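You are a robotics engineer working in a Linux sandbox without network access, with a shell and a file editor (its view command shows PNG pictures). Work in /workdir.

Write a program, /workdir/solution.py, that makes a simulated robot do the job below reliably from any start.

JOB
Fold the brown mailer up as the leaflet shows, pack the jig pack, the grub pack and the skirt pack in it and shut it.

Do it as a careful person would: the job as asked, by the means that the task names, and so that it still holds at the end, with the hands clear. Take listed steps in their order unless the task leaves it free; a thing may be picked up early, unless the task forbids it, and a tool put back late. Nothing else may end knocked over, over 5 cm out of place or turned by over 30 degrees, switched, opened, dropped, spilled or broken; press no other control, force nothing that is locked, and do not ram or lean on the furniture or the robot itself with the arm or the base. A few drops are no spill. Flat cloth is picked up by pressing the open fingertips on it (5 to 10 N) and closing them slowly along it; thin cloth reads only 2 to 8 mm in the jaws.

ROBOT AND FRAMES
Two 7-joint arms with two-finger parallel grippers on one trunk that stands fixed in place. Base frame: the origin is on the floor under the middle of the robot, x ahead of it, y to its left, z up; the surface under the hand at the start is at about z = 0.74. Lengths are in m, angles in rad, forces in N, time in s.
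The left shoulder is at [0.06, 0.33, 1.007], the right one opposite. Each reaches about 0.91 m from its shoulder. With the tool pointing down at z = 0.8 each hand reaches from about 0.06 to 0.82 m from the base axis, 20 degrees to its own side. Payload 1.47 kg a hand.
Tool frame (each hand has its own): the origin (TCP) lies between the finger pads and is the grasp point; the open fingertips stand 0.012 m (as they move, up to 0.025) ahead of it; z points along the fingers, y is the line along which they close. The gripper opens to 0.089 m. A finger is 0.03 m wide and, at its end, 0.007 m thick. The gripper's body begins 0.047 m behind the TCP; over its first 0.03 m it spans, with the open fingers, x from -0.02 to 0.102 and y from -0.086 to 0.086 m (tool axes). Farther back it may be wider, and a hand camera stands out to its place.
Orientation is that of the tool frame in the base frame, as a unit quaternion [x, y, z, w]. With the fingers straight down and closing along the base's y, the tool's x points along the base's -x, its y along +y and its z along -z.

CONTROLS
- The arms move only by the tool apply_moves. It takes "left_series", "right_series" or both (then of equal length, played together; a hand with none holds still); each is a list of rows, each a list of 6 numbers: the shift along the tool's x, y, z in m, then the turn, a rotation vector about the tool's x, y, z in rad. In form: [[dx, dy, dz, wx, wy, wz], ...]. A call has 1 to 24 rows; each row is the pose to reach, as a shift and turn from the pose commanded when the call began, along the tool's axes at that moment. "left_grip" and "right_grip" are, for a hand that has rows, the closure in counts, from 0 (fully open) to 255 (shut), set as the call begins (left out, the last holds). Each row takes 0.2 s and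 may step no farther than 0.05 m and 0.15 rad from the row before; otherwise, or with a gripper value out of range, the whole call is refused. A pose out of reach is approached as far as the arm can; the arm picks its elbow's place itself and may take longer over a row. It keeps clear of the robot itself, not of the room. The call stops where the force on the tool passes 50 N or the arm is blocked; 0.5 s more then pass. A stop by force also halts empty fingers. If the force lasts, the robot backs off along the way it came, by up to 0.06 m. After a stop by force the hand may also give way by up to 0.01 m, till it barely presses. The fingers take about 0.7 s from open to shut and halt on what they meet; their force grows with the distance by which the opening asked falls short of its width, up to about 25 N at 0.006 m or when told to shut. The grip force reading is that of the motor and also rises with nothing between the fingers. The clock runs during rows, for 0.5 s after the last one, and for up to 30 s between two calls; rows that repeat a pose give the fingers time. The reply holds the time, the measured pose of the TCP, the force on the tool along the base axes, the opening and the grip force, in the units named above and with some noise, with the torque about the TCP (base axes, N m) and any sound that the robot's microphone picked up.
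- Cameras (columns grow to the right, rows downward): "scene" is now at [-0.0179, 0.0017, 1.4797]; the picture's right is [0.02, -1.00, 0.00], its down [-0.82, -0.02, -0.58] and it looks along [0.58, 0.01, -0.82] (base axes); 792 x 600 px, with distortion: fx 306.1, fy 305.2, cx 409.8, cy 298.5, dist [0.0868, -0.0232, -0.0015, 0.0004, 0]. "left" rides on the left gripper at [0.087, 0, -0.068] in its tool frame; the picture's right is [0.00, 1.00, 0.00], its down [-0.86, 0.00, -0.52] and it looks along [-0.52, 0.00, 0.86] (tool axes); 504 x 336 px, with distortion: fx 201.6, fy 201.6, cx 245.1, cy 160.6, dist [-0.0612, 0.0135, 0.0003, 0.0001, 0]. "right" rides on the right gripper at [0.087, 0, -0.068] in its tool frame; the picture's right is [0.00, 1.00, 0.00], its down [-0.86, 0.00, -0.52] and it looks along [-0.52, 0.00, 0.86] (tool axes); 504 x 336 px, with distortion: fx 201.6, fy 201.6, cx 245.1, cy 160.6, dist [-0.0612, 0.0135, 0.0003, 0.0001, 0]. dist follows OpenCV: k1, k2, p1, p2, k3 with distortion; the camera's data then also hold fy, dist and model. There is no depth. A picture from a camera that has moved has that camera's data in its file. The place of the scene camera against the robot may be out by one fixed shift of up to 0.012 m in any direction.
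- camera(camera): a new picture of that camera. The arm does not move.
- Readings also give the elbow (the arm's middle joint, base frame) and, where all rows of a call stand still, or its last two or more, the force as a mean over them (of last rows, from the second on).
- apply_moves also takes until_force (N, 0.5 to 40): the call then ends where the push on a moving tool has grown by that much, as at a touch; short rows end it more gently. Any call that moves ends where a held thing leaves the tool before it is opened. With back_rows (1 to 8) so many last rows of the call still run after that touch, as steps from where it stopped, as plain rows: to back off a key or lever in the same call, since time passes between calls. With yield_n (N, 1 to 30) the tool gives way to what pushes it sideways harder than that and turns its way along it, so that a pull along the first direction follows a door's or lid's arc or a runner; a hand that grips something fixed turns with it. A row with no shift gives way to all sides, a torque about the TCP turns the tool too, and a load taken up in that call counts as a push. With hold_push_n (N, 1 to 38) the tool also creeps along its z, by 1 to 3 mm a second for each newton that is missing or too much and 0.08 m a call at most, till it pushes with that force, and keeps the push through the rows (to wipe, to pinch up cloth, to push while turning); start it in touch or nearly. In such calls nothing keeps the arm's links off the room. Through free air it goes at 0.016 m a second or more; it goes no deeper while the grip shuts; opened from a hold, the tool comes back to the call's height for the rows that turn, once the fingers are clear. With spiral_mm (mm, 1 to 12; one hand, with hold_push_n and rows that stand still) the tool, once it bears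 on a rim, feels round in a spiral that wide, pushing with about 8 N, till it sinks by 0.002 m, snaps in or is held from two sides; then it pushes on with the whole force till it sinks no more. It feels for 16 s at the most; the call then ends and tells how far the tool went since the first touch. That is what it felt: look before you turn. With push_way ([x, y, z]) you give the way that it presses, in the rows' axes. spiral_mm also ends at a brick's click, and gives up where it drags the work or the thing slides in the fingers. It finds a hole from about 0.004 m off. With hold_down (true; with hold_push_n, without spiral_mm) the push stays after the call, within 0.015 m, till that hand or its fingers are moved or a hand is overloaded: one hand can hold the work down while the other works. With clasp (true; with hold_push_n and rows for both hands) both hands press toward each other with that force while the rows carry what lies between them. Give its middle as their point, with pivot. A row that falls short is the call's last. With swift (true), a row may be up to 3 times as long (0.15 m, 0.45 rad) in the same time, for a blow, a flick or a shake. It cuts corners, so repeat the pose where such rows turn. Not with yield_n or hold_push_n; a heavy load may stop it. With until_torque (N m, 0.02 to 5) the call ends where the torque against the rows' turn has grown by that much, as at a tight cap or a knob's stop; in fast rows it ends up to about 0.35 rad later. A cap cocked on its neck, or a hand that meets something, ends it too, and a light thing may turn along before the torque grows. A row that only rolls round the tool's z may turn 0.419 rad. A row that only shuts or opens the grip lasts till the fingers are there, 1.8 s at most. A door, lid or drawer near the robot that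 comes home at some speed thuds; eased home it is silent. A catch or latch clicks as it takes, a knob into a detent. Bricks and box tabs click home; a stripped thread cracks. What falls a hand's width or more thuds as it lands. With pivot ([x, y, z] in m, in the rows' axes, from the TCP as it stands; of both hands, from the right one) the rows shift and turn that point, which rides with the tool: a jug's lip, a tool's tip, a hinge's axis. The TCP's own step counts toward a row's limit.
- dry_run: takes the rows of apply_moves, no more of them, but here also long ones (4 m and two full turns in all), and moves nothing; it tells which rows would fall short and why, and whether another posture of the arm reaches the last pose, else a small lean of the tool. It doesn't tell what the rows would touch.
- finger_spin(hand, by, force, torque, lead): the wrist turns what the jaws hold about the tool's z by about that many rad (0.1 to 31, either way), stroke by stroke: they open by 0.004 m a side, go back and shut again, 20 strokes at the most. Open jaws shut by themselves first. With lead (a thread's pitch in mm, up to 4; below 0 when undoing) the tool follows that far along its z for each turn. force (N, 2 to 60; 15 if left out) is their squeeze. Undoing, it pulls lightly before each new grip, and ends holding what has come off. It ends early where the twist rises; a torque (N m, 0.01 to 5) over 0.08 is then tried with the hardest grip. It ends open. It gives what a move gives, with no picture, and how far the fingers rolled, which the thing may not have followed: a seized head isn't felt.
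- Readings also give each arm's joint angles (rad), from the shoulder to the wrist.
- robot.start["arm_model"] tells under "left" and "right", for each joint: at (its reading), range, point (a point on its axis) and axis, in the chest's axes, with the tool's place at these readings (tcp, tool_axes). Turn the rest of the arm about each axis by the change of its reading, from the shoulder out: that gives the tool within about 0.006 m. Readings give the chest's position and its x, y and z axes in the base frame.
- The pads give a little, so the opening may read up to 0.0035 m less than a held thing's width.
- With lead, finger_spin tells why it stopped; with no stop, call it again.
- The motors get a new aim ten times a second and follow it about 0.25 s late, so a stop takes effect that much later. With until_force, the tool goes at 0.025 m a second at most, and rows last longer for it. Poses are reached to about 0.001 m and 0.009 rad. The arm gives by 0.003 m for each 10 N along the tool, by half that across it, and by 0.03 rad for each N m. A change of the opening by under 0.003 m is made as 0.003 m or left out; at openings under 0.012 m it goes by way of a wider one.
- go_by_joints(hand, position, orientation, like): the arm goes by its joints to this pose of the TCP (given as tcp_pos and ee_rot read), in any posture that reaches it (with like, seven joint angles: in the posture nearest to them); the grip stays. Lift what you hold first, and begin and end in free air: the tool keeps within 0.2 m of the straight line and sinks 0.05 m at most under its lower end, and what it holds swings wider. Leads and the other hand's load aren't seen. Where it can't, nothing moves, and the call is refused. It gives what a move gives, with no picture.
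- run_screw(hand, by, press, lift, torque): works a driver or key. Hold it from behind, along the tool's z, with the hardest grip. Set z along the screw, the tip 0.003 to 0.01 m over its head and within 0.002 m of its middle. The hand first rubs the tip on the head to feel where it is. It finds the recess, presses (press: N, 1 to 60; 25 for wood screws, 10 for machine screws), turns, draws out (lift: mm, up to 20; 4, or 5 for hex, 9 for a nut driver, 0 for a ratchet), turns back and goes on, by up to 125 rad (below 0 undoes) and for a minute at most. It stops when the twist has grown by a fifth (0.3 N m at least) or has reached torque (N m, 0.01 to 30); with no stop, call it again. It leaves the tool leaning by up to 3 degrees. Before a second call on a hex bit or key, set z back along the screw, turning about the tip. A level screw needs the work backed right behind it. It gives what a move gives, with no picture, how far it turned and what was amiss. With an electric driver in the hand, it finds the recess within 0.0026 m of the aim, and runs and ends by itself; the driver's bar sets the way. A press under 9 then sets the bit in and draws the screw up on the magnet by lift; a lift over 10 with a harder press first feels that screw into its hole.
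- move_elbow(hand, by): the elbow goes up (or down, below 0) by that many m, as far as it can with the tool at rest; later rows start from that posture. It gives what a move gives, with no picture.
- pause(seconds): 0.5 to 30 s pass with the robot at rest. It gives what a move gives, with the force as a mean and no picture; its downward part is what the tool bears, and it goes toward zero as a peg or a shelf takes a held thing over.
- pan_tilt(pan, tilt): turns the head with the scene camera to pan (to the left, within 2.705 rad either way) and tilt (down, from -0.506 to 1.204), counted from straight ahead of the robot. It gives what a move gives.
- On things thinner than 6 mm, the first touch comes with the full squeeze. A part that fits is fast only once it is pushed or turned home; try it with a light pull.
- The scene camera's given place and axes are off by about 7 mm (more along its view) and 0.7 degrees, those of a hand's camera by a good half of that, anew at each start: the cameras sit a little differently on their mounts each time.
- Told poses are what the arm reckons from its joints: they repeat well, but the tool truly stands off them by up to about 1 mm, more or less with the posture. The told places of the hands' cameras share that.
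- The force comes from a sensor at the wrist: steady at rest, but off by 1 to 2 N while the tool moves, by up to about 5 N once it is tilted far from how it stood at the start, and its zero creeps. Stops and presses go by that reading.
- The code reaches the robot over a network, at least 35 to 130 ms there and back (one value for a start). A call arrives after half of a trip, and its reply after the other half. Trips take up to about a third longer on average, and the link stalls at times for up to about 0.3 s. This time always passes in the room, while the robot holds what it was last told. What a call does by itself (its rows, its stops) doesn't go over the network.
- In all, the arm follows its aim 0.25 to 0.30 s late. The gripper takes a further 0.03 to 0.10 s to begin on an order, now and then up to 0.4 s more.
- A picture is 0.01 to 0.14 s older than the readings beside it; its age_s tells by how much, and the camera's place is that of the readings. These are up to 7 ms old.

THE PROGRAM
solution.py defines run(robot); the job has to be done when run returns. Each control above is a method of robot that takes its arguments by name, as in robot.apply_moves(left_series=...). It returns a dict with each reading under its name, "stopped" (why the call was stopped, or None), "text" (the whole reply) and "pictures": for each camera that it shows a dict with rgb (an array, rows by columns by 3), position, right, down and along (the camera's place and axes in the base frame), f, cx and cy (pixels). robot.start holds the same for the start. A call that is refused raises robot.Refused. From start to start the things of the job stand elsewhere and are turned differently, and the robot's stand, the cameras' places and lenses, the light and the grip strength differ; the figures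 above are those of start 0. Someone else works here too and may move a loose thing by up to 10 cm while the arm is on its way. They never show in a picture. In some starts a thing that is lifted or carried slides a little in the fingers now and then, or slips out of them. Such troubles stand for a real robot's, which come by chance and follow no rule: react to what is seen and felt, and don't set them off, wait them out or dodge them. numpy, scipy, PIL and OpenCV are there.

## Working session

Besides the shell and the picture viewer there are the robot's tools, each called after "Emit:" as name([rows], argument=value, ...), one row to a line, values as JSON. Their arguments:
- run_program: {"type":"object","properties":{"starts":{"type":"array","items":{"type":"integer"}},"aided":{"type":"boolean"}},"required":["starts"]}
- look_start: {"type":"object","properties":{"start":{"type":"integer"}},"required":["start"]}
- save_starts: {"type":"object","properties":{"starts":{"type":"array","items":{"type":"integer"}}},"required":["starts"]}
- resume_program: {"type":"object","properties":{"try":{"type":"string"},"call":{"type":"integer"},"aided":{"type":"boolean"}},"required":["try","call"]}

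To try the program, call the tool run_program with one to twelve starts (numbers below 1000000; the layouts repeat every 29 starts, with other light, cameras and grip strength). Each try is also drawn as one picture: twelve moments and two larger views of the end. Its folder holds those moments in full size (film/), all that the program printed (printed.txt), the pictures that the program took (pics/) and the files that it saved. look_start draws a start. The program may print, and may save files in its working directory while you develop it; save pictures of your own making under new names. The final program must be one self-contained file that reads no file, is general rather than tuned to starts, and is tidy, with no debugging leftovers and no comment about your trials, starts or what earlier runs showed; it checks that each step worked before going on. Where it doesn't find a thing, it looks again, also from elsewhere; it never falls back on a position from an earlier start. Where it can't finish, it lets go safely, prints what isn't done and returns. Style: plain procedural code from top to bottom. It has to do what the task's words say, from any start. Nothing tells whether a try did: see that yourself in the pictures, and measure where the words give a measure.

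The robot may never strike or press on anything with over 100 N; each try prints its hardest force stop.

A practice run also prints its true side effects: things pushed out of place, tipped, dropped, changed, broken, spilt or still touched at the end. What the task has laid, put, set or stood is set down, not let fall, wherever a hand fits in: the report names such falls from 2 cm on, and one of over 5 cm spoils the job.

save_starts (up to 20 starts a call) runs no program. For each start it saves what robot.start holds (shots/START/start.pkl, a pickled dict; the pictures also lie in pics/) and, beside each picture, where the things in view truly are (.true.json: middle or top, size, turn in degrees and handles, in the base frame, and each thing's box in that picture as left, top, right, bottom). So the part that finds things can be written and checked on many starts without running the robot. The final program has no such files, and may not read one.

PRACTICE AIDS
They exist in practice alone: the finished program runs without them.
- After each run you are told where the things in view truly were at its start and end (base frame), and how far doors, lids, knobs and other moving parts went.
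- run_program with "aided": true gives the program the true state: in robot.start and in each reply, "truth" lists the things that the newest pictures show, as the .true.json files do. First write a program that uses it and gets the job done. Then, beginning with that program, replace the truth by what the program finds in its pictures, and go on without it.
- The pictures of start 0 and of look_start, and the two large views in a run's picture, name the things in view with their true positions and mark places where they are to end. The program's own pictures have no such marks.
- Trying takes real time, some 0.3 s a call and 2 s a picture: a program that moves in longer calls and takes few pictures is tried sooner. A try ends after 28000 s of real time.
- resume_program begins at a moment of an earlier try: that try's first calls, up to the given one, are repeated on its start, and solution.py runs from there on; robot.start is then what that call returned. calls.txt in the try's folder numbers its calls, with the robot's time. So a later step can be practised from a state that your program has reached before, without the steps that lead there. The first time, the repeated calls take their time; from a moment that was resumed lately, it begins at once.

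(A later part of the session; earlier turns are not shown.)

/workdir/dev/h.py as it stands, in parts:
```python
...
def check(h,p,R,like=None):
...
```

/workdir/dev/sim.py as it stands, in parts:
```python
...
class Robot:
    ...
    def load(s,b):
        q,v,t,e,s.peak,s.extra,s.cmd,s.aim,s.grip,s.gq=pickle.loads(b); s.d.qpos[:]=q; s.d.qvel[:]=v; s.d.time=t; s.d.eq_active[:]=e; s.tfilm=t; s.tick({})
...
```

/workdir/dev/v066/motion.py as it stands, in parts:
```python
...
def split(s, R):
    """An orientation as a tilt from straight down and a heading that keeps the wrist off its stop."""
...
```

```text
truly, at the end (base frame, m): brown mailer right wall top middle [0.466, 0.046, 0.815], turned to 84.3 degrees (shut 90.0, open 0.0); brown mailer left wall top middle [0.476, 0.256, 0.815], turned to 84.7 degrees (shut 90.0, open 0.0); brown mailer right lid wing middle [0.468, 0.054, 0.784], turned to 89.2 degrees (shut 90.0, open 0.0); brown mailer right outer wall middle [0.466, 0.042, 0.778], turned to 89.7 degrees (shut 90.0, open 0.0); brown mailer right inner wall middle [0.467, 0.05, 0.779], turned to 95.1 degrees (shut 90.0, open 0.0); brown mailer left lid wing middle [0.477, 0.248, 0.784], turned to 89.2 degrees (shut 90.0, open 0.0); brown mailer left outer wall middle [0.476, 0.259, 0.778], turned to 89.7 degrees (shut 90.0, open 0.0); brown mailer left inner wall middle [0.476, 0.252, 0.779], turned to 94.7 degrees (shut 90.0, open 0.0); brown mailer lid middle [0.472, 0.151, 0.812], turned to 91.4 degrees (shut 90.0, open 0.0); brown mailer back wall middle [0.537, 0.148, 0.778], turned to 91.0 degrees (shut 90.0, open 0.0); brown mailer front wall middle [0.405, 0.154, 0.778], turned to 89.5 degrees (shut 90.0, open 0.0); order board middle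 [0.398, -0.241, 0.746], turned -103.0 degrees; blue t-shirt middle [0.653, 0.687, 0.77], its own corners (two of the hem, then the upper outer ends) [[0.688, 0.8, 0.743], [0.596, 0.692, 0.742], [0.611, 0.679, 0.754], [0.728, 0.726, 0.741]], the middle of its top edge [0.625, 0.625, 0.745], 19% lying open
truly, parts that move: brown mailer back wall turns from 90 (shut) to 0 (open) degrees: -0 at the start, -0 to 142.6 on the way, 91 at the end; brown mailer left outer wall turns from 90 (shut) to 0 (open) degrees: 0 at the start, 0 to 90.2 on the way, 89.7 at the end; brown mailer front wall turns from 90 (shut) to 0 (open) degrees: 0 at the start, 0 to 143.4 on the way, 89.5 at the end; brown mailer left back ear turns from 90 (shut) to 0 (open) degrees: 0 at the start, -13.9 to 153.4 on the way, 89.6 at the end; brown mailer left front ear turns from 90 (shut) to 0 (open) degrees: -0 at the start, -18.8 to 161.9 on the way, 89.6 at the end; brown mailer left wall top turns from 90 (shut) to 0 (open) degrees: 0 at the start, -0.2 to 98.7 on the way, 84.7 at the end; brown mailer right outer wall turns from 90 (shut) to 0 (open) degrees: 0 at the start, -1.7 to 90.3 on the way, 89.7 at the end; brown mailer left inner wall turns from 90 (shut) to 0 (open) degrees: 0 at the start, 0 to 109 on the way, 94.7 at the end
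The mailer is folded, packed and shut.

start 99: the program ran to its end; ended at 821 s after 545 calls; force stops 0; side effects: none; picture: runs/068_start99/film.png
truly, at the start (base frame, m): brown mailer middle [0.526, 0.17, 0.741], turned -90.0 degrees; jig pack middle [0.523, -0.195, 0.76], turned -145.0 degrees; brown mailer inside top [0.53, 0.17, 0.743], turned -90.0 degrees; grub pack middle [0.572, -0.259, 0.76], turned -142.0 degrees; skirt pack middle [0.621, -0.322, 0.76], turned -139.0 degrees; brown mailer front wall middle [0.423, 0.17, 0.741], turned to 0.0 degrees (shut 90.0, open 0.0); brown mailer left front ear middle [0.424, 0.305, 0.741], turned to -0.0 degrees (shut 90.0, open 0.0); brown mailer right front ear middle [0.424, 0.035, 0.741], turned to -0.0 degrees (shut 90.0, open 0.0); brown mailer left outer wall middle [0.526, 0.315, 0.741], turned to 0.0 degrees (shut 90.0, open 0.0); brown mailer right outer wall middle [0.526, 0.025, 0.741], turned to 0.0 degrees (shut 90.0, open 0.0); brown mailer back wall middle [0.629, 0.17, 0.741], turned to -0.0 degrees (shut 90.0, open 0.0); brown mailer left wall top middle [0.526, 0.355, 0.741], turned to 0.0 degrees (shut 90.0, open 0.0); brown mailer right wall top middle [0.526, -0.015, 0.741], turned to 0.0 degrees (shut 90.0, open 0.0); brown mailer left back ear middle [0.628, 0.305, 0.741], turned to 0.0 degrees (shut 90.0, open 0.0); brown mailer left inner wall middle [0.526, 0.394, 0.741], turned to 0.0 degrees (shut 90.0, open 0.0); brown mailer right back ear middle [0.628, 0.035, 0.741], turned to 0.0 degrees (shut 90.0, open 0.0)
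truly, at the end (base frame, m): brown mailer right wall top middle [0.472, 0.046, 0.815], turned to 84.1 degrees (shut 90.0, open 0.0); brown mailer left wall top middle [0.478, 0.256, 0.815], turned to 84.8 degrees (shut 90.0, open 0.0); brown mailer right lid wing middle [0.473, 0.053, 0.784], turned to 89.2 degrees (shut 90.0, open 0.0); brown mailer right outer wall middle [0.472, 0.042, 0.778], turned to 89.7 degrees (shut 90.0, open 0.0); brown mailer right inner wall middle [0.472, 0.049, 0.779], turned to 95.3 degrees (shut 90.0, open 0.0); brown mailer left lid wing middle [0.479, 0.248, 0.784], turned to 89.2 degrees (shut 90.0, open 0.0); brown mailer left outer wall middle [0.478, 0.259, 0.778], turned to 89.7 degrees (shut 90.0, open 0.0); brown mailer left inner wall middle [0.478, 0.252, 0.779], turned to 94.6 degrees (shut 90.0, open 0.0); brown mailer lid middle [0.475, 0.151, 0.812], turned to 91.4 degrees (shut 90.0, open 0.0); brown mailer back wall middle [0.541, 0.149, 0.778], turned to 91.0 degrees (shut 90.0, open 0.0); brown mailer front wall middle [0.408, 0.153, 0.778], turned to 89.5 degrees (shut 90.0, open 0.0); order board middle [0.572, -0.259, 0.746], turned -142.0 degrees
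truly, parts that move: brown mailer front wall turns from 90 (shut) to 0 (open) degrees: 0 at the start, 0 to 142.7 on the way, 89.5 at the end; brown mailer left front ear turns from 90 (shut) to 0 (open) degrees: -0 at the start, -16.9 to 163.7 on the way, 89.6 at the end; brown mailer right front ear turns from 90 (shut) to 0 (open) degrees: -0 at the start, -16.9 to 163.9 on the way, 89.6 at the end; brown mailer left outer wall turns from 90 (shut) to 0 (open) degrees: 0 at the start, 0 to 90 on the way, 89.7 at the end; brown mailer right outer wall turns from 90 (shut) to 0 (open) degrees: 0 at the start, -2.3 to 90.2 on the way, 89.7 at the end; brown mailer back wall turns from 90 (shut) to 0 (open) degrees: -0 at the start, -0 to 142 on the way, 91 at the end; brown mailer left wall top turns from 90 (shut) to 0 (open) degrees: 0 at the start, 0 to 98.5 on the way, 84.8 at the end; brown mailer right wall top turns from 90 (shut) to 0 (open) degrees: 0 at the start, -0.3 to 98.7 on the way, 84.1 at the end
The mailer is folded, packed and shut.

start 100: the program ran to its end; ended at 846 s after 564 calls; force stops 0; side effects: none; picture: runs/068_start100/film.png
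truly, at the start (base frame, m): brown mailer middle [0.476, 0.12, 0.741], turned -90.0 degrees; jig pack middle [0.424, -0.219, 0.76], turned -162.0 degrees; brown mailer inside top [0.48, 0.12, 0.743], turned -90.0 degrees; grub pack middle [0.453, -0.294, 0.76], turned -159.0 degrees; skirt pack middle [0.481, -0.369, 0.76], turned -156.0 degrees; brown mailer front wall middle [0.373, 0.12, 0.741], turned to 0.0 degrees (shut 90.0, open 0.0); brown mailer right front ear middle [0.374, -0.015, 0.741], turned to -0.0 degrees (shut 90.0, open 0.0); order board middle [0.453, -0.294, 0.746], turned -159.0 degrees; brown mailer right outer wall middle [0.476, -0.025, 0.741], turned to 0.0 degrees (shut 90.0, open 0.0); brown mailer right wall top middle [0.476, -0.065, 0.741], turned to 0.0 degrees (shut 90.0, open 0.0); brown mailer right inner wall middle [0.476, -0.104, 0.741], turned to 0.0 degrees (shut 90.0, open 0.0); brown mailer left front ear middle [0.374, 0.255, 0.741], turned to -0.0 degrees (shut 90.0, open 0.0); brown mailer back wall middle [0.579, 0.12, 0.741], turned to -0.0 degrees (shut 90.0, open 0.0); brown mailer right back ear middle [0.578, -0.015, 0.741], turned to 0.0 degrees (shut 90.0, open 0.0); brown mailer left outer wall middle [0.476, 0.265, 0.741], turned to 0.0 degrees (shut 90.0, open 0.0); brown mailer left wall top middle [0.476, 0.305, 0.741], turned to 0.0 degrees (shut 90.0, open 0.0)
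truly, at the end (base frame, m): brown mailer right wall top middle [0.473, 0.044, 0.815], turned to 84.1 degrees (shut 90.0, open 0.0); brown mailer left wall top middle [0.481, 0.254, 0.815], turned to 83.7 degrees (shut 90.0, open 0.0); brown mailer right lid wing middle [0.474, 0.052, 0.785], turned to 89.2 degrees (shut 90.0, open 0.0); brown mailer right outer wall middle [0.473, 0.041, 0.778], turned to 89.7 degrees (shut 90.0, open 0.0); brown mailer right inner wall middle [0.473, 0.048, 0.779], turned to 95.3 degrees (shut 90.0, open 0.0); brown mailer left lid wing middle [0.481, 0.246, 0.785], turned to 89.2 degrees (shut 90.0, open 0.0); brown mailer left outer wall middle [0.481, 0.258, 0.778], turned to 89.7 degrees (shut 90.0, open 0.0); brown mailer left inner wall middle [0.481, 0.25, 0.779], turned to 95.7 degrees (shut 90.0, open 0.0); brown mailer lid middle [0.477, 0.149, 0.812], turned to 90.9 degrees (shut 90.0, open 0.0); brown mailer back wall middle [0.543, 0.147, 0.778], turned to 91.0 degrees (shut 90.0, open 0.0); brown mailer front wall middle [0.41, 0.151, 0.778], turned to 89.4 degrees (shut 90.0, open 0.0); order board middle [0.453, -0.294, 0.746], turned -159.0 degrees; blue t-shirt middle [0.703, 0.637, 0.77], its own corners (two of the hem, then the upper outer ends) [[0.738, 0.75, 0.743], [0.646, 0.642, 0.742], [0.661, 0.629, 0.754], [0.778, 0.676, 0.741]], the middle of its top edge [0.675, 0.575, 0.745], 19% lying open
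truly, parts that move: brown mailer front wall turns from 90 (shut) to 0 (open) degrees: 0 at the start, 0 to 143.7 on the way, 89.4 at the end; brown mailer right front ear turns from 90 (shut) to 0 (open) degrees: -0 at the start, -19.4 to 165.4 on the way, 89.6 at the end; brown mailer right outer wall turns from 90 (shut) to 0 (open) degrees: 0 at the start, -2.3 to 90.3 on the way, 89.7 at the end; brown mailer right wall top turns from 90 (shut) to 0 (open) degrees: 0 at the start, -0.3 to 99.3 on the way, 84.1 at the end; brown mailer right inner wall turns from 90 (shut) to 0 (open) degrees: 0 at the start, -0.1 to 109.3 on the way, 95.3 at the end; brown mailer left front ear turns from 90 (shut) to 0 (open) degrees: -0 at the start, -19.4 to 162.8 on the way, 89.6 at the end; brown mailer back wall turns from 90 (shut) to 0 (open) degrees: -0 at the start, -0 to 144 on the way, 91 at the end; brown mailer right back ear turns from 90 (shut) to 0 (open) degrees: 0 at the start, -17.4 to 157.6 on the way, 89.6 at the end
The mailer is folded, packed and shut.

start 102: the program ran to its end; ended at 863 s after 573 calls; force stops 0; side effects: none; picture: runs/068_start102/film.png
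truly, at the start (base frame, m): brown mailer middle [0.461, 0.234, 0.741], turned -61.0 degrees; jig pack middle [0.556, -0.248, 0.76], turned 79.0 degrees; brown mailer inside top [0.464, 0.236, 0.743], turned -61.0 degrees; grub pack middle [0.477, -0.237, 0.76], turned 82.0 degrees; skirt pack middle [0.398, -0.226, 0.76], turned 85.0 degrees; order board middle [0.477, -0.237, 0.746], turned 82.0 degrees; brown mailer front wall middle [0.371, 0.184, 0.741], turned to 0.0 degrees (shut 90.0, open 0.0); brown mailer back wall middle [0.551, 0.284, 0.741], turned to -0.0 degrees (shut 90.0, open 0.0); brown mailer left outer wall middle [0.39, 0.361, 0.741], turned to 0.0 degrees (shut 90.0, open 0.0); brown mailer left front ear middle [0.306, 0.303, 0.741], turned to -0.0 degrees (shut 90.0, open 0.0); brown mailer right outer wall middle [0.531, 0.108, 0.741], turned to 0.0 degrees (shut 90.0, open 0.0); brown mailer right front ear middle [0.438, 0.067, 0.741], turned to -0.0 degrees (shut 90.0, open 0.0); brown mailer left back ear middle [0.484, 0.402, 0.741], turned to 0.0 degrees (shut 90.0, open 0.0); brown mailer left wall top middle [0.371, 0.396, 0.741], turned to 0.0 degrees (shut 90.0, open 0.0); brown mailer right back ear middle [0.615, 0.166, 0.741], turned to 0.0 degrees (shut 90.0, open 0.0); brown mailer right wall top middle [0.551, 0.073, 0.741], turned to 0.0 degrees (shut 90.0, open 0.0)
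truly, at the end (base frame, m): brown mailer right wall top middle [0.471, 0.045, 0.815], turned to 84.5 degrees (shut 90.0, open 0.0); brown mailer left wall top middle [0.478, 0.255, 0.815], turned to 84.2 degrees (shut 90.0, open 0.0); brown mailer right lid wing middle [0.472, 0.053, 0.784], turned to 89.2 degrees (shut 90.0, open 0.0); brown mailer right outer wall middle [0.471, 0.042, 0.778], turned to 89.7 degrees (shut 90.0, open 0.0); brown mailer right inner wall middle [0.471, 0.049, 0.779], turned to 94.9 degrees (shut 90.0, open 0.0); brown mailer left lid wing middle [0.479, 0.247, 0.784], turned to 89.2 degrees (shut 90.0, open 0.0); brown mailer left outer wall middle [0.478, 0.258, 0.778], turned to 89.7 degrees (shut 90.0, open 0.0); brown mailer left inner wall middle [0.478, 0.251, 0.779], turned to 95.2 degrees (shut 90.0, open 0.0); brown mailer lid middle [0.475, 0.15, 0.812], turned to 91.4 degrees (shut 90.0, open 0.0); brown mailer back wall middle [0.54, 0.148, 0.778], turned to 91.0 degrees (shut 90.0, open 0.0); brown mailer front wall middle [0.408, 0.152, 0.778], turned to 89.5 degrees (shut 90.0, open 0.0); order board middle [0.477, -0.237, 0.746], turned 82.0 degrees; blue t-shirt middle [0.653, 0.687, 0.77], its own corners (two of the hem, then the upper outer ends) [[0.688, 0.8, 0.743], [0.596, 0.692, 0.742], [0.611, 0.679, 0.754], [0.728, 0.726, 0.741]], the middle of its top edge [0.625, 0.625, 0.745], 19% lying open
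truly, parts that move: brown mailer front wall turns from 90 (shut) to 0 (open) degrees: 0 at the start, 0 to 143.7 on the way, 89.5 at the end; brown mailer back wall turns from 90 (shut) to 0 (open) degrees: -0 at the start, -0 to 143 on the way, 91 at the end; brown mailer left outer wall turns from 90 (shut) to 0 (open) degrees: 0 at the start, 0 to 90.3 on the way, 89.7 at the end; brown mailer left front ear turns from 90 (shut) to 0 (open) degrees: -0 at the start, -19.5 to 162 on the way, 89.6 at the end; brown mailer right outer wall turns from 90 (shut) to 0 (open) degrees: 0 at the start, -1.6 to 90.3 on the way, 89.7 at the end; brown mailer right front ear turns from 90 (shut) to 0 (open) degrees: -0 at the start, -19.5 to 162.4 on the way, 89.6 at the end; brown mailer left back ear turns from 90 (shut) to 0 (open) degrees: 0 at the start, -14.6 to 155 on the way, 89.6 at the end; brown mailer left wall top turns from 90 (shut) to 0 (open) degrees: 0 at the start, 0 to 98.4 on the way, 84.2 at the end
The mailer is folded, packed and shut.
```

```bash
cd /workdir; ls runs/068_start90 runs/068_start90/film; ls runs/068_start90/pics | grep png | tail -60 | tr '\n' ' '; cat dev/sheet.py
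```

```text
runs/068_start90:
calls.txt
film
film.png
pics
printed.txt
solution.py

runs/068_start90/film:
00_0s.png
01_59s.png
02_128s.png
03_221s.png
04_336s.png
05_406s.png
06_474s.png
07_585s.png
08_669s.png
09_731s.png
10_784s.png
11_817s.png
364_left.png 365_right.png 375_right.png 383_scene.png 384_left.png 385_right.png 388_right.png 399_right.png 402_scene.png 403_left.png 404_right.png 414_right.png 422_scene.png 423_left.png 424_right.png 427_right.png 438_right.png 441_scene.png 442_left.png 443_right.png 453_right.png 460_scene.png 461_left.png 462_right.png 465_scene.png 466_left.png 467_right.png 478_scene.png 479_left.png 480_right.png 483_scene.png 484_left.png 485_right.png 497_scene.png 498_left.png 499_right.png 502_scene.png 503_left.png 504_right.png 517_scene.png 518_left.png 519_right.png 522_scene.png 523_left.png 524_right.png 539_scene.png 540_left.png 541_right.png 544_scene.png 545_left.png 546_right.png 558_scene.png 559_left.png 560_right.png 563_scene.png 564_left.png 565_right.png 581_scene.png 582_left.png 583_right.png import sys,glob,cv2,numpy as np
fs=[f for a in sys.argv[3:] for f in sorted(glob.glob(a))]; cols=int(sys.argv[1]); sc=float(sys.argv[2])
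F=[cv2.resize(cv2.imread(f),(int(504*sc),int(336*sc)),interpolation=cv2.INTER_AREA) for f in fs]
F=[np.clip((x/255.)**0.7*255,0,255).astype(np.uint8) for x in F]
for x,f in zip(F,fs): cv2.putText(x,f.split('/')[-1][:-4],(3,14),0,0.45,(0,255,255))
F+=[F[0]*0]*(-len(F)%cols)
cv2.imwrite('/tmp/s.png',np.vstack([np.hstack(F[i:i+cols]) for i in range(0,len(F),cols)]))
```

View /workdir/runs/068_start98/film.png

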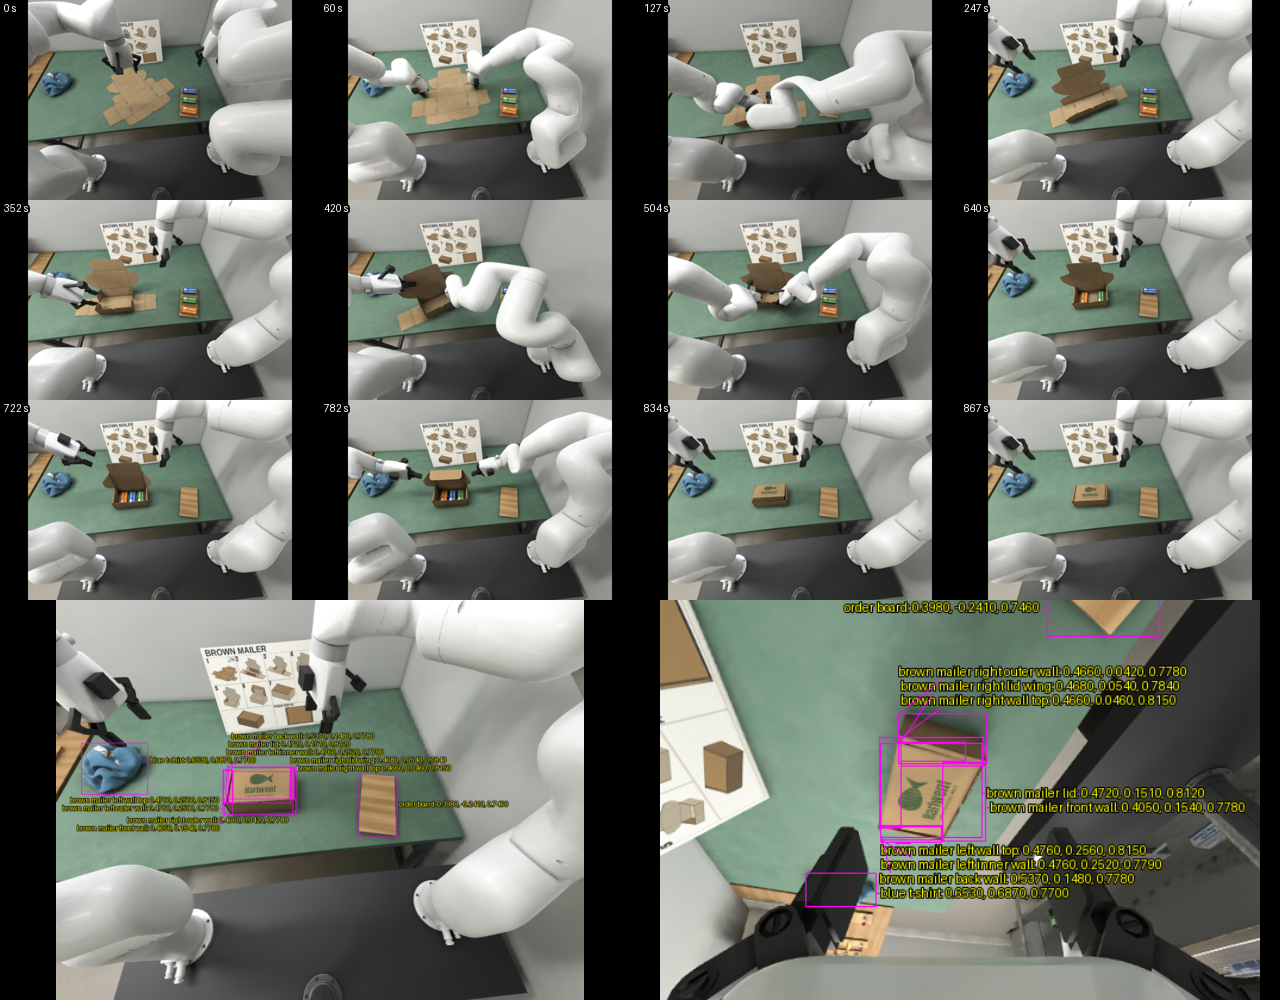

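```bash
cd /workdir; cat > /tmp/check.py <<'E'
import sys,glob,cv2,json,numpy as np,os
def crop(f,c,half,size):
    j=json.load(open(f[:-4]+'.json')); im=cv2.imread(f)
    ax=np.array([j['right'],j['down'],j['along']]); l=ax@(np.array(c)-j['position']); u=l[0]/l[2]*j['f']+j['cx']; v=l[1]/l[2]*j['f']+j['cy']; r=half/l[2]*j['f']
    M=np.array([[size/(2*r),0,size/2-u*size/(2*r)],[0,size/(2*r),size/2-v*size/(2*r)]])
    x=cv2.warpAffine(im,M,(size,size),flags=cv2.INTER_CUBIC); x=x/max(np.percentile(x,99),1)
    return (np.clip(x,0,1)**0.75*255).astype(np.uint8)
T=[]
for d in sorted([d for a in sys.argv[1:] for d in glob.glob(a)],key=lambda d:int(d.split('start')[1])):
    sc=sorted(glob.glob(d+'/pics/*_scene.png'),key=lambda f:int(os.path.basename(f).split('_')[0]))
    a=crop(sc[-9],(0.475,0.15,0.79),0.17,210); b=crop(sc[-1],(0.475,0.15,0.79),0.17,210)
    t=np.hstack([a,b]); cv2.putText(t,d.split('start')[1],(3,16),0,0.6,(0,255,255),2); T.append(t)
T+=[T[0]*0]*(-len(T)%3)
cv2.imwrite('/tmp/check.png',np.vstack([np.hstack(T[i:i+3]) for i in range(0,len(T),3)]))
E
python /tmp/check.py 'runs/068_*'; cat runs/068_*/printed.txt | sort | uniq -c
```

```text
     12 The mailer is folded, packed and shut.
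```

View /tmp/check.png

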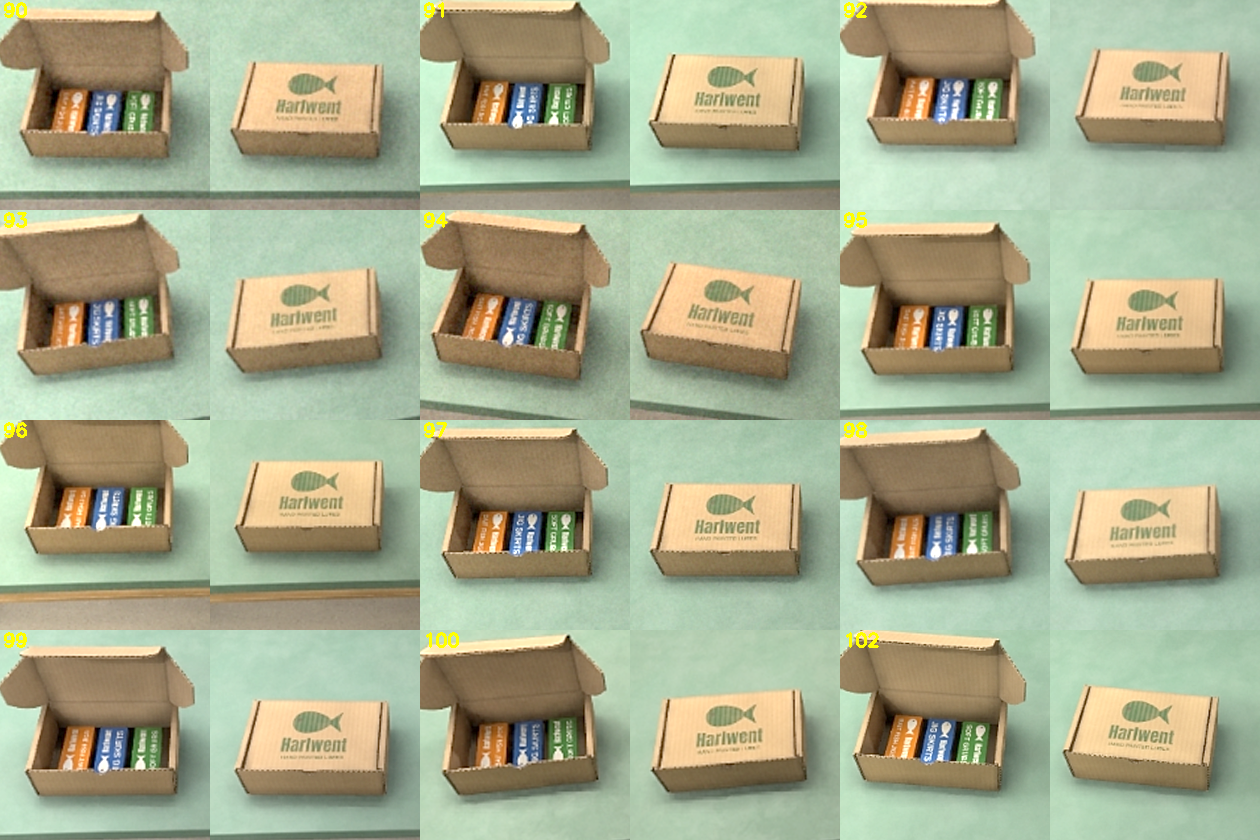

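Emit:
run_program(starts=[103,104,105,106,107,108,109,110,111,112,113,114], aided=false)

```text
start 103: the program ran to its end; ended at 819 s after 544 calls; force stops 0; side effects: none; picture: runs/069_start103/film.png
truly, at the start (base frame, m): brown mailer middle [0.526, 0.17, 0.741], turned -90.0 degrees; jig pack middle [0.481, -0.319, 0.76], turned -35.0 degrees; brown mailer inside top [0.53, 0.17, 0.743], turned -90.0 degrees; grub pack middle [0.523, -0.251, 0.76], turned -32.0 degrees; skirt pack middle [0.566, -0.183, 0.76], turned -29.0 degrees; brown mailer front wall middle [0.423, 0.17, 0.741], turned to 0.0 degrees (shut 90.0, open 0.0); order board middle [0.523, -0.251, 0.746], turned -32.0 degrees; brown mailer left front ear middle [0.424, 0.305, 0.741], turned to -0.0 degrees (shut 90.0, open 0.0); brown mailer right front ear middle [0.424, 0.035, 0.741], turned to -0.0 degrees (shut 90.0, open 0.0); brown mailer left outer wall middle [0.526, 0.315, 0.741], turned to 0.0 degrees (shut 90.0, open 0.0); brown mailer right outer wall middle [0.526, 0.025, 0.741], turned to 0.0 degrees (shut 90.0, open 0.0); brown mailer back wall middle [0.629, 0.17, 0.741], turned to -0.0 degrees (shut 90.0, open 0.0); brown mailer right inner wall middle [0.526, -0.054, 0.741], turned to 0.0 degrees (shut 90.0, open 0.0); brown mailer left wall top middle [0.526, 0.355, 0.741], turned to 0.0 degrees (shut 90.0, open 0.0); brown mailer right wall top middle [0.526, -0.015, 0.741], turned to 0.0 degrees (shut 90.0, open 0.0); brown mailer left back ear middle [0.628, 0.305, 0.741], turned to 0.0 degrees (shut 90.0, open 0.0)
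truly, at the end (base frame, m): brown mailer right wall top middle [0.476, 0.043, 0.815], turned to 84.5 degrees (shut 90.0, open 0.0); brown mailer left wall top middle [0.481, 0.253, 0.815], turned to 84.3 degrees (shut 90.0, open 0.0); brown mailer right lid wing middle [0.477, 0.051, 0.784], turned to 89.2 degrees (shut 90.0, open 0.0); brown mailer right outer wall middle [0.476, 0.04, 0.778], turned to 89.7 degrees (shut 90.0, open 0.0); brown mailer right inner wall middle [0.476, 0.047, 0.779], turned to 94.9 degrees (shut 90.0, open 0.0); brown mailer left lid wing middle [0.482, 0.245, 0.784], turned to 89.2 degrees (shut 90.0, open 0.0); brown mailer left outer wall middle [0.481, 0.257, 0.778], turned to 89.7 degrees (shut 90.0, open 0.0); brown mailer left inner wall middle [0.481, 0.249, 0.779], turned to 95.2 degrees (shut 90.0, open 0.0); brown mailer lid middle [0.479, 0.148, 0.812], turned to 91.4 degrees (shut 90.0, open 0.0); brown mailer back wall middle [0.544, 0.147, 0.778], turned to 91.0 degrees (shut 90.0, open 0.0); brown mailer front wall middle [0.412, 0.149, 0.778], turned to 89.5 degrees (shut 90.0, open 0.0); order board middle [0.523, -0.251, 0.746], turned -32.0 degrees
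truly, parts that move: brown mailer front wall turns from 90 (shut) to 0 (open) degrees: 0 at the start, 0 to 143 on the way, 89.5 at the end; brown mailer left front ear turns from 90 (shut) to 0 (open) degrees: -0 at the start, -17.6 to 164.1 on the way, 89.6 at the end; brown mailer right front ear turns from 90 (shut) to 0 (open) degrees: -0 at the start, -17.6 to 162.8 on the way, 89.6 at the end; brown mailer left outer wall turns from 90 (shut) to 0 (open) degrees: 0 at the start, 0 to 90.1 on the way, 89.7 at the end; brown mailer right outer wall turns from 90 (shut) to 0 (open) degrees: 0 at the start, -2.3 to 90.1 on the way, 89.7 at the end; brown mailer back wall turns from 90 (shut) to 0 (open) degrees: -0 at the start, -0 to 142.4 on the way, 91 at the end; brown mailer right inner wall turns from 90 (shut) to 0 (open) degrees: 0 at the start, -0.2 to 109.5 on the way, 94.9 at the end; brown mailer left wall top turns from 90 (shut) to 0 (open) degrees: 0 at the start, 0 to 98.1 on the way, 84.3 at the end
The mailer is folded, packed and shut.

start 104: the program ran to its end; ended at 801 s after 542 calls; force stops 0; side effects: none; picture: runs/069_start104/film.png
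truly, at the start (base frame, m): brown mailer middle [0.54, 0.187, 0.741], turned -99.0 degrees; jig pack middle [0.516, -0.27, 0.76], turned -60.0 degrees; brown mailer inside top [0.544, 0.187, 0.743], turned -99.0 degrees; grub pack middle [0.584, -0.227, 0.76], turned -57.0 degrees; skirt pack middle [0.651, -0.183, 0.76], turned -54.0 degrees; brown mailer front wall middle [0.438, 0.204, 0.741], turned to 0.0 degrees (shut 90.0, open 0.0); brown mailer left front ear middle [0.461, 0.337, 0.741], turned to -0.0 degrees (shut 90.0, open 0.0); brown mailer left outer wall middle [0.563, 0.33, 0.741], turned to 0.0 degrees (shut 90.0, open 0.0); brown mailer back wall middle [0.642, 0.171, 0.741], turned to -0.0 degrees (shut 90.0, open 0.0); brown mailer right front ear middle [0.418, 0.07, 0.741], turned to -0.0 degrees (shut 90.0, open 0.0); brown mailer right outer wall middle [0.517, 0.044, 0.741], turned to 0.0 degrees (shut 90.0, open 0.0); brown mailer left wall top middle [0.569, 0.37, 0.741], turned to 0.0 degrees (shut 90.0, open 0.0); brown mailer left back ear middle [0.662, 0.304, 0.741], turned to 0.0 degrees (shut 90.0, open 0.0); brown mailer right inner wall middle [0.504, -0.034, 0.741], turned to 0.0 degrees (shut 90.0, open 0.0); brown mailer right wall top middle [0.51, 0.005, 0.741], turned to 0.0 degrees (shut 90.0, open 0.0); order board middle [0.584, -0.227, 0.746], turned -57.0 degrees
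truly, at the end (base frame, m): brown mailer right wall top middle [0.473, 0.046, 0.815], turned to 83.5 degrees (shut 90.0, open 0.0); brown mailer left wall top middle [0.476, 0.256, 0.815], turned to 84.9 degrees (shut 90.0, open 0.0); brown mailer right lid wing middle [0.474, 0.053, 0.784], turned to 89.2 degrees (shut 90.0, open 0.0); brown mailer right outer wall middle [0.473, 0.042, 0.778], turned to 89.7 degrees (shut 90.0, open 0.0); brown mailer right inner wall middle [0.473, 0.049, 0.779], turned to 95.9 degrees (shut 90.0, open 0.0); brown mailer left lid wing middle [0.477, 0.248, 0.784], turned to 89.2 degrees (shut 90.0, open 0.0); brown mailer left outer wall middle [0.476, 0.259, 0.778], turned to 89.6 degrees (shut 90.0, open 0.0); brown mailer left inner wall middle [0.476, 0.252, 0.779], turned to 94.5 degrees (shut 90.0, open 0.0); brown mailer lid middle [0.475, 0.151, 0.812], turned to 91.4 degrees (shut 90.0, open 0.0); brown mailer back wall middle [0.54, 0.15, 0.778], turned to 91.0 degrees (shut 90.0, open 0.0); brown mailer front wall middle [0.408, 0.152, 0.778], turned to 89.4 degrees (shut 90.0, open 0.0); order board middle [0.584, -0.227, 0.746], turned -57.0 degrees
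truly, parts that move: brown mailer front wall turns from 90 (shut) to 0 (open) degrees: 0 at the start, 0 to 141.9 on the way, 89.4 at the end; brown mailer left front ear turns from 90 (shut) to 0 (open) degrees: -0 at the start, -14.2 to 163.7 on the way, 89.6 at the end; brown mailer left outer wall turns from 90 (shut) to 0 (open) degrees: 0 at the start, 0 to 90.3 on the way, 89.6 at the end; brown mailer back wall turns from 90 (shut) to 0 (open) degrees: -0 at the start, -0 to 143.4 on the way, 91 at the end; brown mailer right front ear turns from 90 (shut) to 0 (open) degrees: -0 at the start, -14.2 to 163.1 on the way, 89.6 at the end; brown mailer right outer wall turns from 90 (shut) to 0 (open) degrees: 0 at the start, -2.3 to 90.3 on the way, 89.7 at the end; brown mailer left wall top turns from 90 (shut) to 0 (open) degrees: 0 at the start, -0.1 to 98.7 on the way, 84.9 at the end; brown mailer left back ear turns from 90 (shut) to 0 (open) degrees: 0 at the start, -16 to 154.6 on the way, 89.6 at the end
The mailer is folded, packed and shut.

start 105: the program ran to its end; ended at 847 s after 561 calls; force stops 0; side effects: none; picture: runs/069_start105/film.png
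truly, at the start (base frame, m): brown mailer middle [0.481, 0.194, 0.741], turned -116.0 degrees; jig pack middle [0.479, -0.32, 0.76], turned 18.0 degrees; brown mailer inside top [0.485, 0.192, 0.743], turned -116.0 degrees; grub pack middle [0.45, -0.246, 0.76], turned 21.0 degrees; skirt pack middle [0.42, -0.172, 0.76], turned 25.0 degrees; brown mailer right outer wall middle [0.417, 0.064, 0.741], turned to 0.0 degrees (shut 90.0, open 0.0); brown mailer right wall top middle [0.399, 0.028, 0.741], turned to 0.0 degrees (shut 90.0, open 0.0); brown mailer right front ear middle [0.33, 0.118, 0.741], turned to -0.0 degrees (shut 90.0, open 0.0); brown mailer right back ear middle [0.513, 0.028, 0.741], turned to 0.0 degrees (shut 90.0, open 0.0); brown mailer front wall middle [0.389, 0.239, 0.741], turned to 0.0 degrees (shut 90.0, open 0.0); brown mailer back wall middle [0.574, 0.148, 0.741], turned to -0.0 degrees (shut 90.0, open 0.0); brown mailer right inner wall middle [0.382, -0.007, 0.741], turned to 0.0 degrees (shut 90.0, open 0.0); order board middle [0.45, -0.246, 0.746], turned 21.0 degrees; brown mailer right lid wing middle [0.61, -0.008, 0.741], turned to 0.0 degrees (shut 90.0, open 0.0); brown mailer left outer wall middle [0.545, 0.324, 0.741], turned to 0.0 degrees (shut 90.0, open 0.0); brown mailer lid middle [0.664, 0.104, 0.741], turned to 0.0 degrees (shut 90.0, open 0.0)
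truly, at the end (base frame, m): brown mailer right wall top middle [0.471, 0.043, 0.815], turned to 84.9 degrees (shut 90.0, open 0.0); brown mailer left wall top middle [0.476, 0.253, 0.815], turned to 85.1 degrees (shut 90.0, open 0.0); brown mailer right lid wing middle [0.472, 0.051, 0.784], turned to 89.2 degrees (shut 90.0, open 0.0); brown mailer right outer wall middle [0.471, 0.04, 0.778], turned to 89.6 degrees (shut 90.0, open 0.0); brown mailer right inner wall middle [0.471, 0.047, 0.779], turned to 94.5 degrees (shut 90.0, open 0.0); brown mailer left lid wing middle [0.476, 0.245, 0.784], turned to 89.2 degrees (shut 90.0, open 0.0); brown mailer left outer wall middle [0.476, 0.257, 0.778], turned to 89.6 degrees (shut 90.0, open 0.0); brown mailer left inner wall middle [0.475, 0.25, 0.779], turned to 94.3 degrees (shut 90.0, open 0.0); brown mailer lid middle [0.474, 0.148, 0.812], turned to 91.4 degrees (shut 90.0, open 0.0); brown mailer back wall middle [0.539, 0.147, 0.778], turned to 91.0 degrees (shut 90.0, open 0.0); brown mailer front wall middle [0.407, 0.15, 0.778], turned to 89.4 degrees (shut 90.0, open 0.0); order board middle [0.45, -0.246, 0.746], turned 21.0 degrees
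truly, parts that move: brown mailer right outer wall turns from 90 (shut) to 0 (open) degrees: 0 at the start, -1.6 to 90.3 on the way, 89.6 at the end; brown mailer right wall top turns from 90 (shut) to 0 (open) degrees: 0 at the start, -0.2 to 99.1 on the way, 84.9 at the end; brown mailer right front ear turns from 90 (shut) to 0 (open) degrees: -0 at the start, -14.6 to 162.6 on the way, 89.6 at the end; brown mailer right back ear turns from 90 (shut) to 0 (open) degrees: 0 at the start, -16 to 157.8 on the way, 89.6 at the end; brown mailer front wall turns from 90 (shut) to 0 (open) degrees: 0 at the start, 0 to 142.1 on the way, 89.4 at the end; brown mailer back wall turns from 90 (shut) to 0 (open) degrees: -0 at the start, -0 to 143.4 on the way, 91 at the end; brown mailer right inner wall turns from 90 (shut) to 0 (open) degrees: 0 at the start, -0.1 to 109.2 on the way, 94.5 at the end; brown mailer right lid wing turns from 90 (shut) to 0 (open) degrees: 0 at the start, -0.1 to 96.1 on the way, 89.2 at the end
The mailer is folded, packed and shut.

start 106: the program ran to its end; ended at 867 s after 574 calls; force stops 0; side effects: none; picture: runs/069_start106/film.png
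truly, at the start (base frame, m): brown mailer middle [0.508, 0.182, 0.741], turned -121.0 degrees; jig pack middle [0.578, -0.329, 0.76], turned 3.0 degrees; brown mailer inside top [0.511, 0.18, 0.743], turned -121.0 degrees; grub pack middle [0.569, -0.25, 0.76], turned 6.0 degrees; skirt pack middle [0.56, -0.17, 0.76], turned 10.0 degrees; brown mailer right outer wall middle [0.433, 0.058, 0.741], turned to 0.0 degrees (shut 90.0, open 0.0); brown mailer right front ear middle [0.351, 0.119, 0.741], turned to -0.0 degrees (shut 90.0, open 0.0); brown mailer right wall top middle [0.412, 0.024, 0.741], turned to 0.0 degrees (shut 90.0, open 0.0); brown mailer front wall middle [0.42, 0.235, 0.741], turned to 0.0 degrees (shut 90.0, open 0.0); brown mailer right back ear middle [0.525, 0.014, 0.741], turned to 0.0 degrees (shut 90.0, open 0.0); brown mailer right inner wall middle [0.392, -0.01, 0.741], turned to 0.0 degrees (shut 90.0, open 0.0); brown mailer back wall middle [0.596, 0.128, 0.741], turned to -0.0 degrees (shut 90.0, open 0.0); order board middle [0.569, -0.25, 0.746], turned 6.0 degrees; brown mailer left outer wall middle [0.583, 0.306, 0.741], turned to 0.0 degrees (shut 90.0, open 0.0); brown mailer left front ear middle [0.491, 0.35, 0.741], turned to -0.0 degrees (shut 90.0, open 0.0); brown mailer right lid wing middle [0.619, -0.031, 0.741], turned to 0.0 degrees (shut 90.0, open 0.0)
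truly, at the end (base frame, m): brown mailer right wall top middle [0.469, 0.046, 0.815], turned to 83.9 degrees (shut 90.0, open 0.0); brown mailer left wall top middle [0.474, 0.256, 0.815], turned to 84.7 degrees (shut 90.0, open 0.0); brown mailer right lid wing middle [0.47, 0.054, 0.784], turned to 89.2 degrees (shut 90.0, open 0.0); brown mailer right outer wall middle [0.469, 0.042, 0.778], turned to 89.7 degrees (shut 90.0, open 0.0); brown mailer right inner wall middle [0.469, 0.05, 0.779], turned to 95.5 degrees (shut 90.0, open 0.0); brown mailer left lid wing middle [0.475, 0.248, 0.784], turned to 89.2 degrees (shut 90.0, open 0.0); brown mailer left outer wall middle [0.474, 0.259, 0.778], turned to 89.7 degrees (shut 90.0, open 0.0); brown mailer left inner wall middle [0.474, 0.252, 0.779], turned to 94.7 degrees (shut 90.0, open 0.0); brown mailer lid middle [0.472, 0.151, 0.812], turned to 91.4 degrees (shut 90.0, open 0.0); brown mailer back wall middle [0.537, 0.149, 0.778], turned to 91.0 degrees (shut 90.0, open 0.0); brown mailer tuck flap middle [0.413, 0.152, 0.776], turned to 98.6 degrees (shut 90.0, open 0.0); brown mailer front wall middle [0.404, 0.153, 0.778], turned to 89.4 degrees (shut 90.0, open 0.0); order board middle [0.569, -0.25, 0.746], turned 6.0 degrees
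truly, parts that move: brown mailer right outer wall turns from 90 (shut) to 0 (open) degrees: 0 at the start, -2.2 to 90.3 on the way, 89.7 at the end; brown mailer right front ear turns from 90 (shut) to 0 (open) degrees: -0 at the start, -18.8 to 164.1 on the way, 89.6 at the end; brown mailer right wall top turns from 90 (shut) to 0 (open) degrees: 0 at the start, -0.9 to 98 on the way, 83.9 at the end; brown mailer front wall turns from 90 (shut) to 0 (open) degrees: 0 at the start, 0 to 143.4 on the way, 89.4 at the end; brown mailer right back ear turns from 90 (shut) to 0 (open) degrees: 0 at the start, -19 to 156.4 on the way, 89.6 at the end; brown mailer right inner wall turns from 90 (shut) to 0 (open) degrees: 0 at the start, -0.5 to 109.2 on the way, 95.5 at the end; brown mailer back wall turns from 90 (shut) to 0 (open) degrees: -0 at the start, -0 to 144.6 on the way, 91 at the end; brown mailer left outer wall turns from 90 (shut) to 0 (open) degrees: 0 at the start, 0 to 90.3 on the way, 89.7 at the end
The mailer is folded, packed and shut.

start 107: the program ran to its end; ended at 857 s after 550 calls; force stops 0; side effects: none; picture: runs/069_start107/film.png
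truly, at the start (base frame, m): brown mailer middle [0.542, 0.263, 0.741], turned -78.0 degrees; jig pack middle [0.542, -0.303, 0.76], turned -47.0 degrees; brown mailer inside top [0.546, 0.264, 0.743], turned -78.0 degrees; grub pack middle [0.597, -0.245, 0.76], turned -44.0 degrees; skirt pack middle [0.652, -0.187, 0.76], turned -41.0 degrees; order board middle [0.597, -0.245, 0.746], turned -44.0 degrees; brown mailer right front ear middle [0.47, 0.11, 0.741], turned to -0.0 degrees (shut 90.0, open 0.0); brown mailer front wall middle [0.441, 0.242, 0.741], turned to 0.0 degrees (shut 90.0, open 0.0); brown mailer right outer wall middle [0.572, 0.121, 0.741], turned to 0.0 degrees (shut 90.0, open 0.0); brown mailer right inner wall middle [0.588, 0.044, 0.741], turned to 0.0 degrees (shut 90.0, open 0.0); brown mailer right wall top middle [0.58, 0.082, 0.741], turned to 0.0 degrees (shut 90.0, open 0.0); brown mailer left front ear middle [0.414, 0.374, 0.741], turned to -0.0 degrees (shut 90.0, open 0.0); brown mailer right back ear middle [0.669, 0.152, 0.741], turned to 0.0 degrees (shut 90.0, open 0.0)
truly, at the end (base frame, m): brown mailer right wall top middle [0.472, 0.046, 0.815], turned to 83.7 degrees (shut 90.0, open 0.0); brown mailer left wall top middle [0.481, 0.256, 0.815], turned to 84.5 degrees (shut 90.0, open 0.0); brown mailer right lid wing middle [0.472, 0.054, 0.785], turned to 89.2 degrees (shut 90.0, open 0.0); brown mailer right outer wall middle [0.471, 0.042, 0.778], turned to 89.7 degrees (shut 90.0, open 0.0); brown mailer right inner wall middle [0.472, 0.05, 0.779], turned to 95.7 degrees (shut 90.0, open 0.0); brown mailer left lid wing middle [0.482, 0.248, 0.785], turned to 89.2 degrees (shut 90.0, open 0.0);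 brown mailer left outer wall middle [0.482, 0.259, 0.778], turned to 89.7 degrees (shut 90.0, open 0.0); brown mailer left inner wall middle [0.481, 0.252, 0.779], turned to 94.9 degrees (shut 90.0, open 0.0); brown mailer lid middle [0.477, 0.151, 0.812], turned to 90.9 degrees (shut 90.0, open 0.0); brown mailer back wall middle [0.542, 0.148, 0.778], turned to 91.0 degrees (shut 90.0, open 0.0); brown mailer front wall middle [0.41, 0.154, 0.778], turned to 89.5 degrees (shut 90.0, open 0.0); order board middle [0.597, -0.245, 0.746], turned -44.0 degrees
truly, parts that move: brown mailer right front ear turns from 90 (shut) to 0 (open) degrees: -0 at the start, -17.7 to 163.6 on the way, 89.6 at the end; brown mailer front wall turns from 90 (shut) to 0 (open) degrees: 0 at the start, 0 to 143 on the way, 89.5 at the end; brown mailer right outer wall turns from 90 (shut) to 0 (open) degrees: 0 at the start, -2.2 to 90.3 on the way, 89.7 at the end; brown mailer right inner wall turns from 90 (shut) to 0 (open) degrees: 0 at the start, -0.2 to 109.4 on the way, 95.7 at the end; brown mailer right wall top turns from 90 (shut) to 0 (open) degrees: 0 at the start, -0.5 to 98.8 on the way, 83.7 at the end; brown mailer left front ear turns from 90 (shut) to 0 (open) degrees: -0 at the start, -17.7 to 162 on the way, 89.6 at the end; brown mailer right back ear turns from 90 (shut) to 0 (open) degrees: 0 at the start, -9.5 to 154.1 on the way, 89.6 at the end; brown mailer left outer wall turns from 90 (shut) to 0 (open) degrees: 0 at the start, 0 to 90.1 on the way, 89.7 at the end
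The mailer is folded, packed and shut.

start 108: the program ran to its end; ended at 833 s after 566 calls; force stops 0; side effects: none; picture: runs/069_start108/film.png
truly, at the start (base frame, m): brown mailer middle [0.526, 0.12, 0.741], turned -90.0 degrees; jig pack middle [0.599, -0.208, 0.76], turned 180.0 degrees; brown mailer inside top [0.53, 0.12, 0.743], turned -90.0 degrees; grub pack middle [0.603, -0.288, 0.76], turned -177.0 degrees; skirt pack middle [0.607, -0.368, 0.76], turned -174.0 degrees; brown mailer front wall middle [0.423, 0.12, 0.741], turned to 0.0 degrees (shut 90.0, open 0.0); brown mailer right front ear middle [0.424, -0.015, 0.741], turned to -0.0 degrees (shut 90.0, open 0.0); brown mailer left front ear middle [0.424, 0.255, 0.741], turned to -0.0 degrees (shut 90.0, open 0.0); brown mailer right outer wall middle [0.526, -0.025, 0.741], turned to 0.0 degrees (shut 90.0, open 0.0); brown mailer left outer wall middle [0.526, 0.265, 0.741], turned to 0.0 degrees (shut 90.0, open 0.0); brown mailer back wall middle [0.629, 0.12, 0.741], turned to -0.0 degrees (shut 90.0, open 0.0); brown mailer right wall top middle [0.526, -0.065, 0.741], turned to 0.0 degrees (shut 90.0, open 0.0); brown mailer left wall top middle [0.526, 0.305, 0.741], turned to 0.0 degrees (shut 90.0, open 0.0); brown mailer right back ear middle [0.628, -0.015, 0.741], turned to 0.0 degrees (shut 90.0, open 0.0); brown mailer right inner wall middle [0.526, -0.104, 0.741], turned to 0.0 degrees (shut 90.0, open 0.0); brown mailer left back ear middle [0.628, 0.255, 0.741], turned to 0.0 degrees (shut 90.0, open 0.0)
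truly, at the end (base frame, m): brown mailer right wall top middle [0.474, 0.045, 0.815], turned to 84.6 degrees (shut 90.0, open 0.0); brown mailer left wall top middle [0.481, 0.255, 0.815], turned to 84.2 degrees (shut 90.0, open 0.0); brown mailer right lid wing middle [0.476, 0.052, 0.784], turned to 89.2 degrees (shut 90.0, open 0.0); brown mailer right outer wall middle [0.474, 0.041, 0.778], turned to 89.7 degrees (shut 90.0, open 0.0); brown mailer right inner wall middle [0.475, 0.048, 0.779], turned to 94.8 degrees (shut 90.0, open 0.0); brown mailer left lid wing middle [0.482, 0.247, 0.784], turned to 89.2 degrees (shut 90.0, open 0.0); brown mailer left outer wall middle [0.481, 0.258, 0.778], turned to 89.7 degrees (shut 90.0, open 0.0); brown mailer left inner wall middle [0.481, 0.251, 0.779], turned to 95.2 degrees (shut 90.0, open 0.0); brown mailer lid middle [0.478, 0.15, 0.812], turned to 91.4 degrees (shut 90.0, open 0.0); brown mailer back wall middle [0.544, 0.148, 0.778], turned to 91.0 degrees (shut 90.0, open 0.0); brown mailer front wall middle [0.411, 0.152, 0.778], turned to 89.5 degrees (shut 90.0, open 0.0); order board middle [0.603, -0.288, 0.746], turned -177.0 degrees
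truly, parts that move: brown mailer front wall turns from 90 (shut) to 0 (open) degrees: 0 at the start, 0 to 143.6 on the way, 89.5 at the end; brown mailer right front ear turns from 90 (shut) to 0 (open) degrees: -0 at the start, -19.1 to 161 on the way, 89.6 at the end; brown mailer left front ear turns from 90 (shut) to 0 (open) degrees: -0 at the start, -19.1 to 163.1 on the way, 89.6 at the end; brown mailer right outer wall turns from 90 (shut) to 0 (open) degrees: 0 at the start, -2.2 to 90.2 on the way, 89.7 at the end; brown mailer left outer wall turns from 90 (shut) to 0 (open) degrees: 0 at the start, 0 to 90.1 on the way, 89.7 at the end; brown mailer back wall turns from 90 (shut) to 0 (open) degrees: -0 at the start, -0 to 137.5 on the way, 91 at the end; brown mailer right wall top turns from 90 (shut) to 0 (open) degrees: 0 at the start, -0.5 to 98.7 on the way, 84.6 at the end; brown mailer left wall top turns from 90 (shut) to 0 (open) degrees: 0 at the start, -0.1 to 98.1 on the way, 84.2 at the end
The mailer is folded, packed and shut.

start 109: the program ran to its end; ended at 820 s after 562 calls; force stops 0; side effects: none; picture: runs/069_start109/film.png
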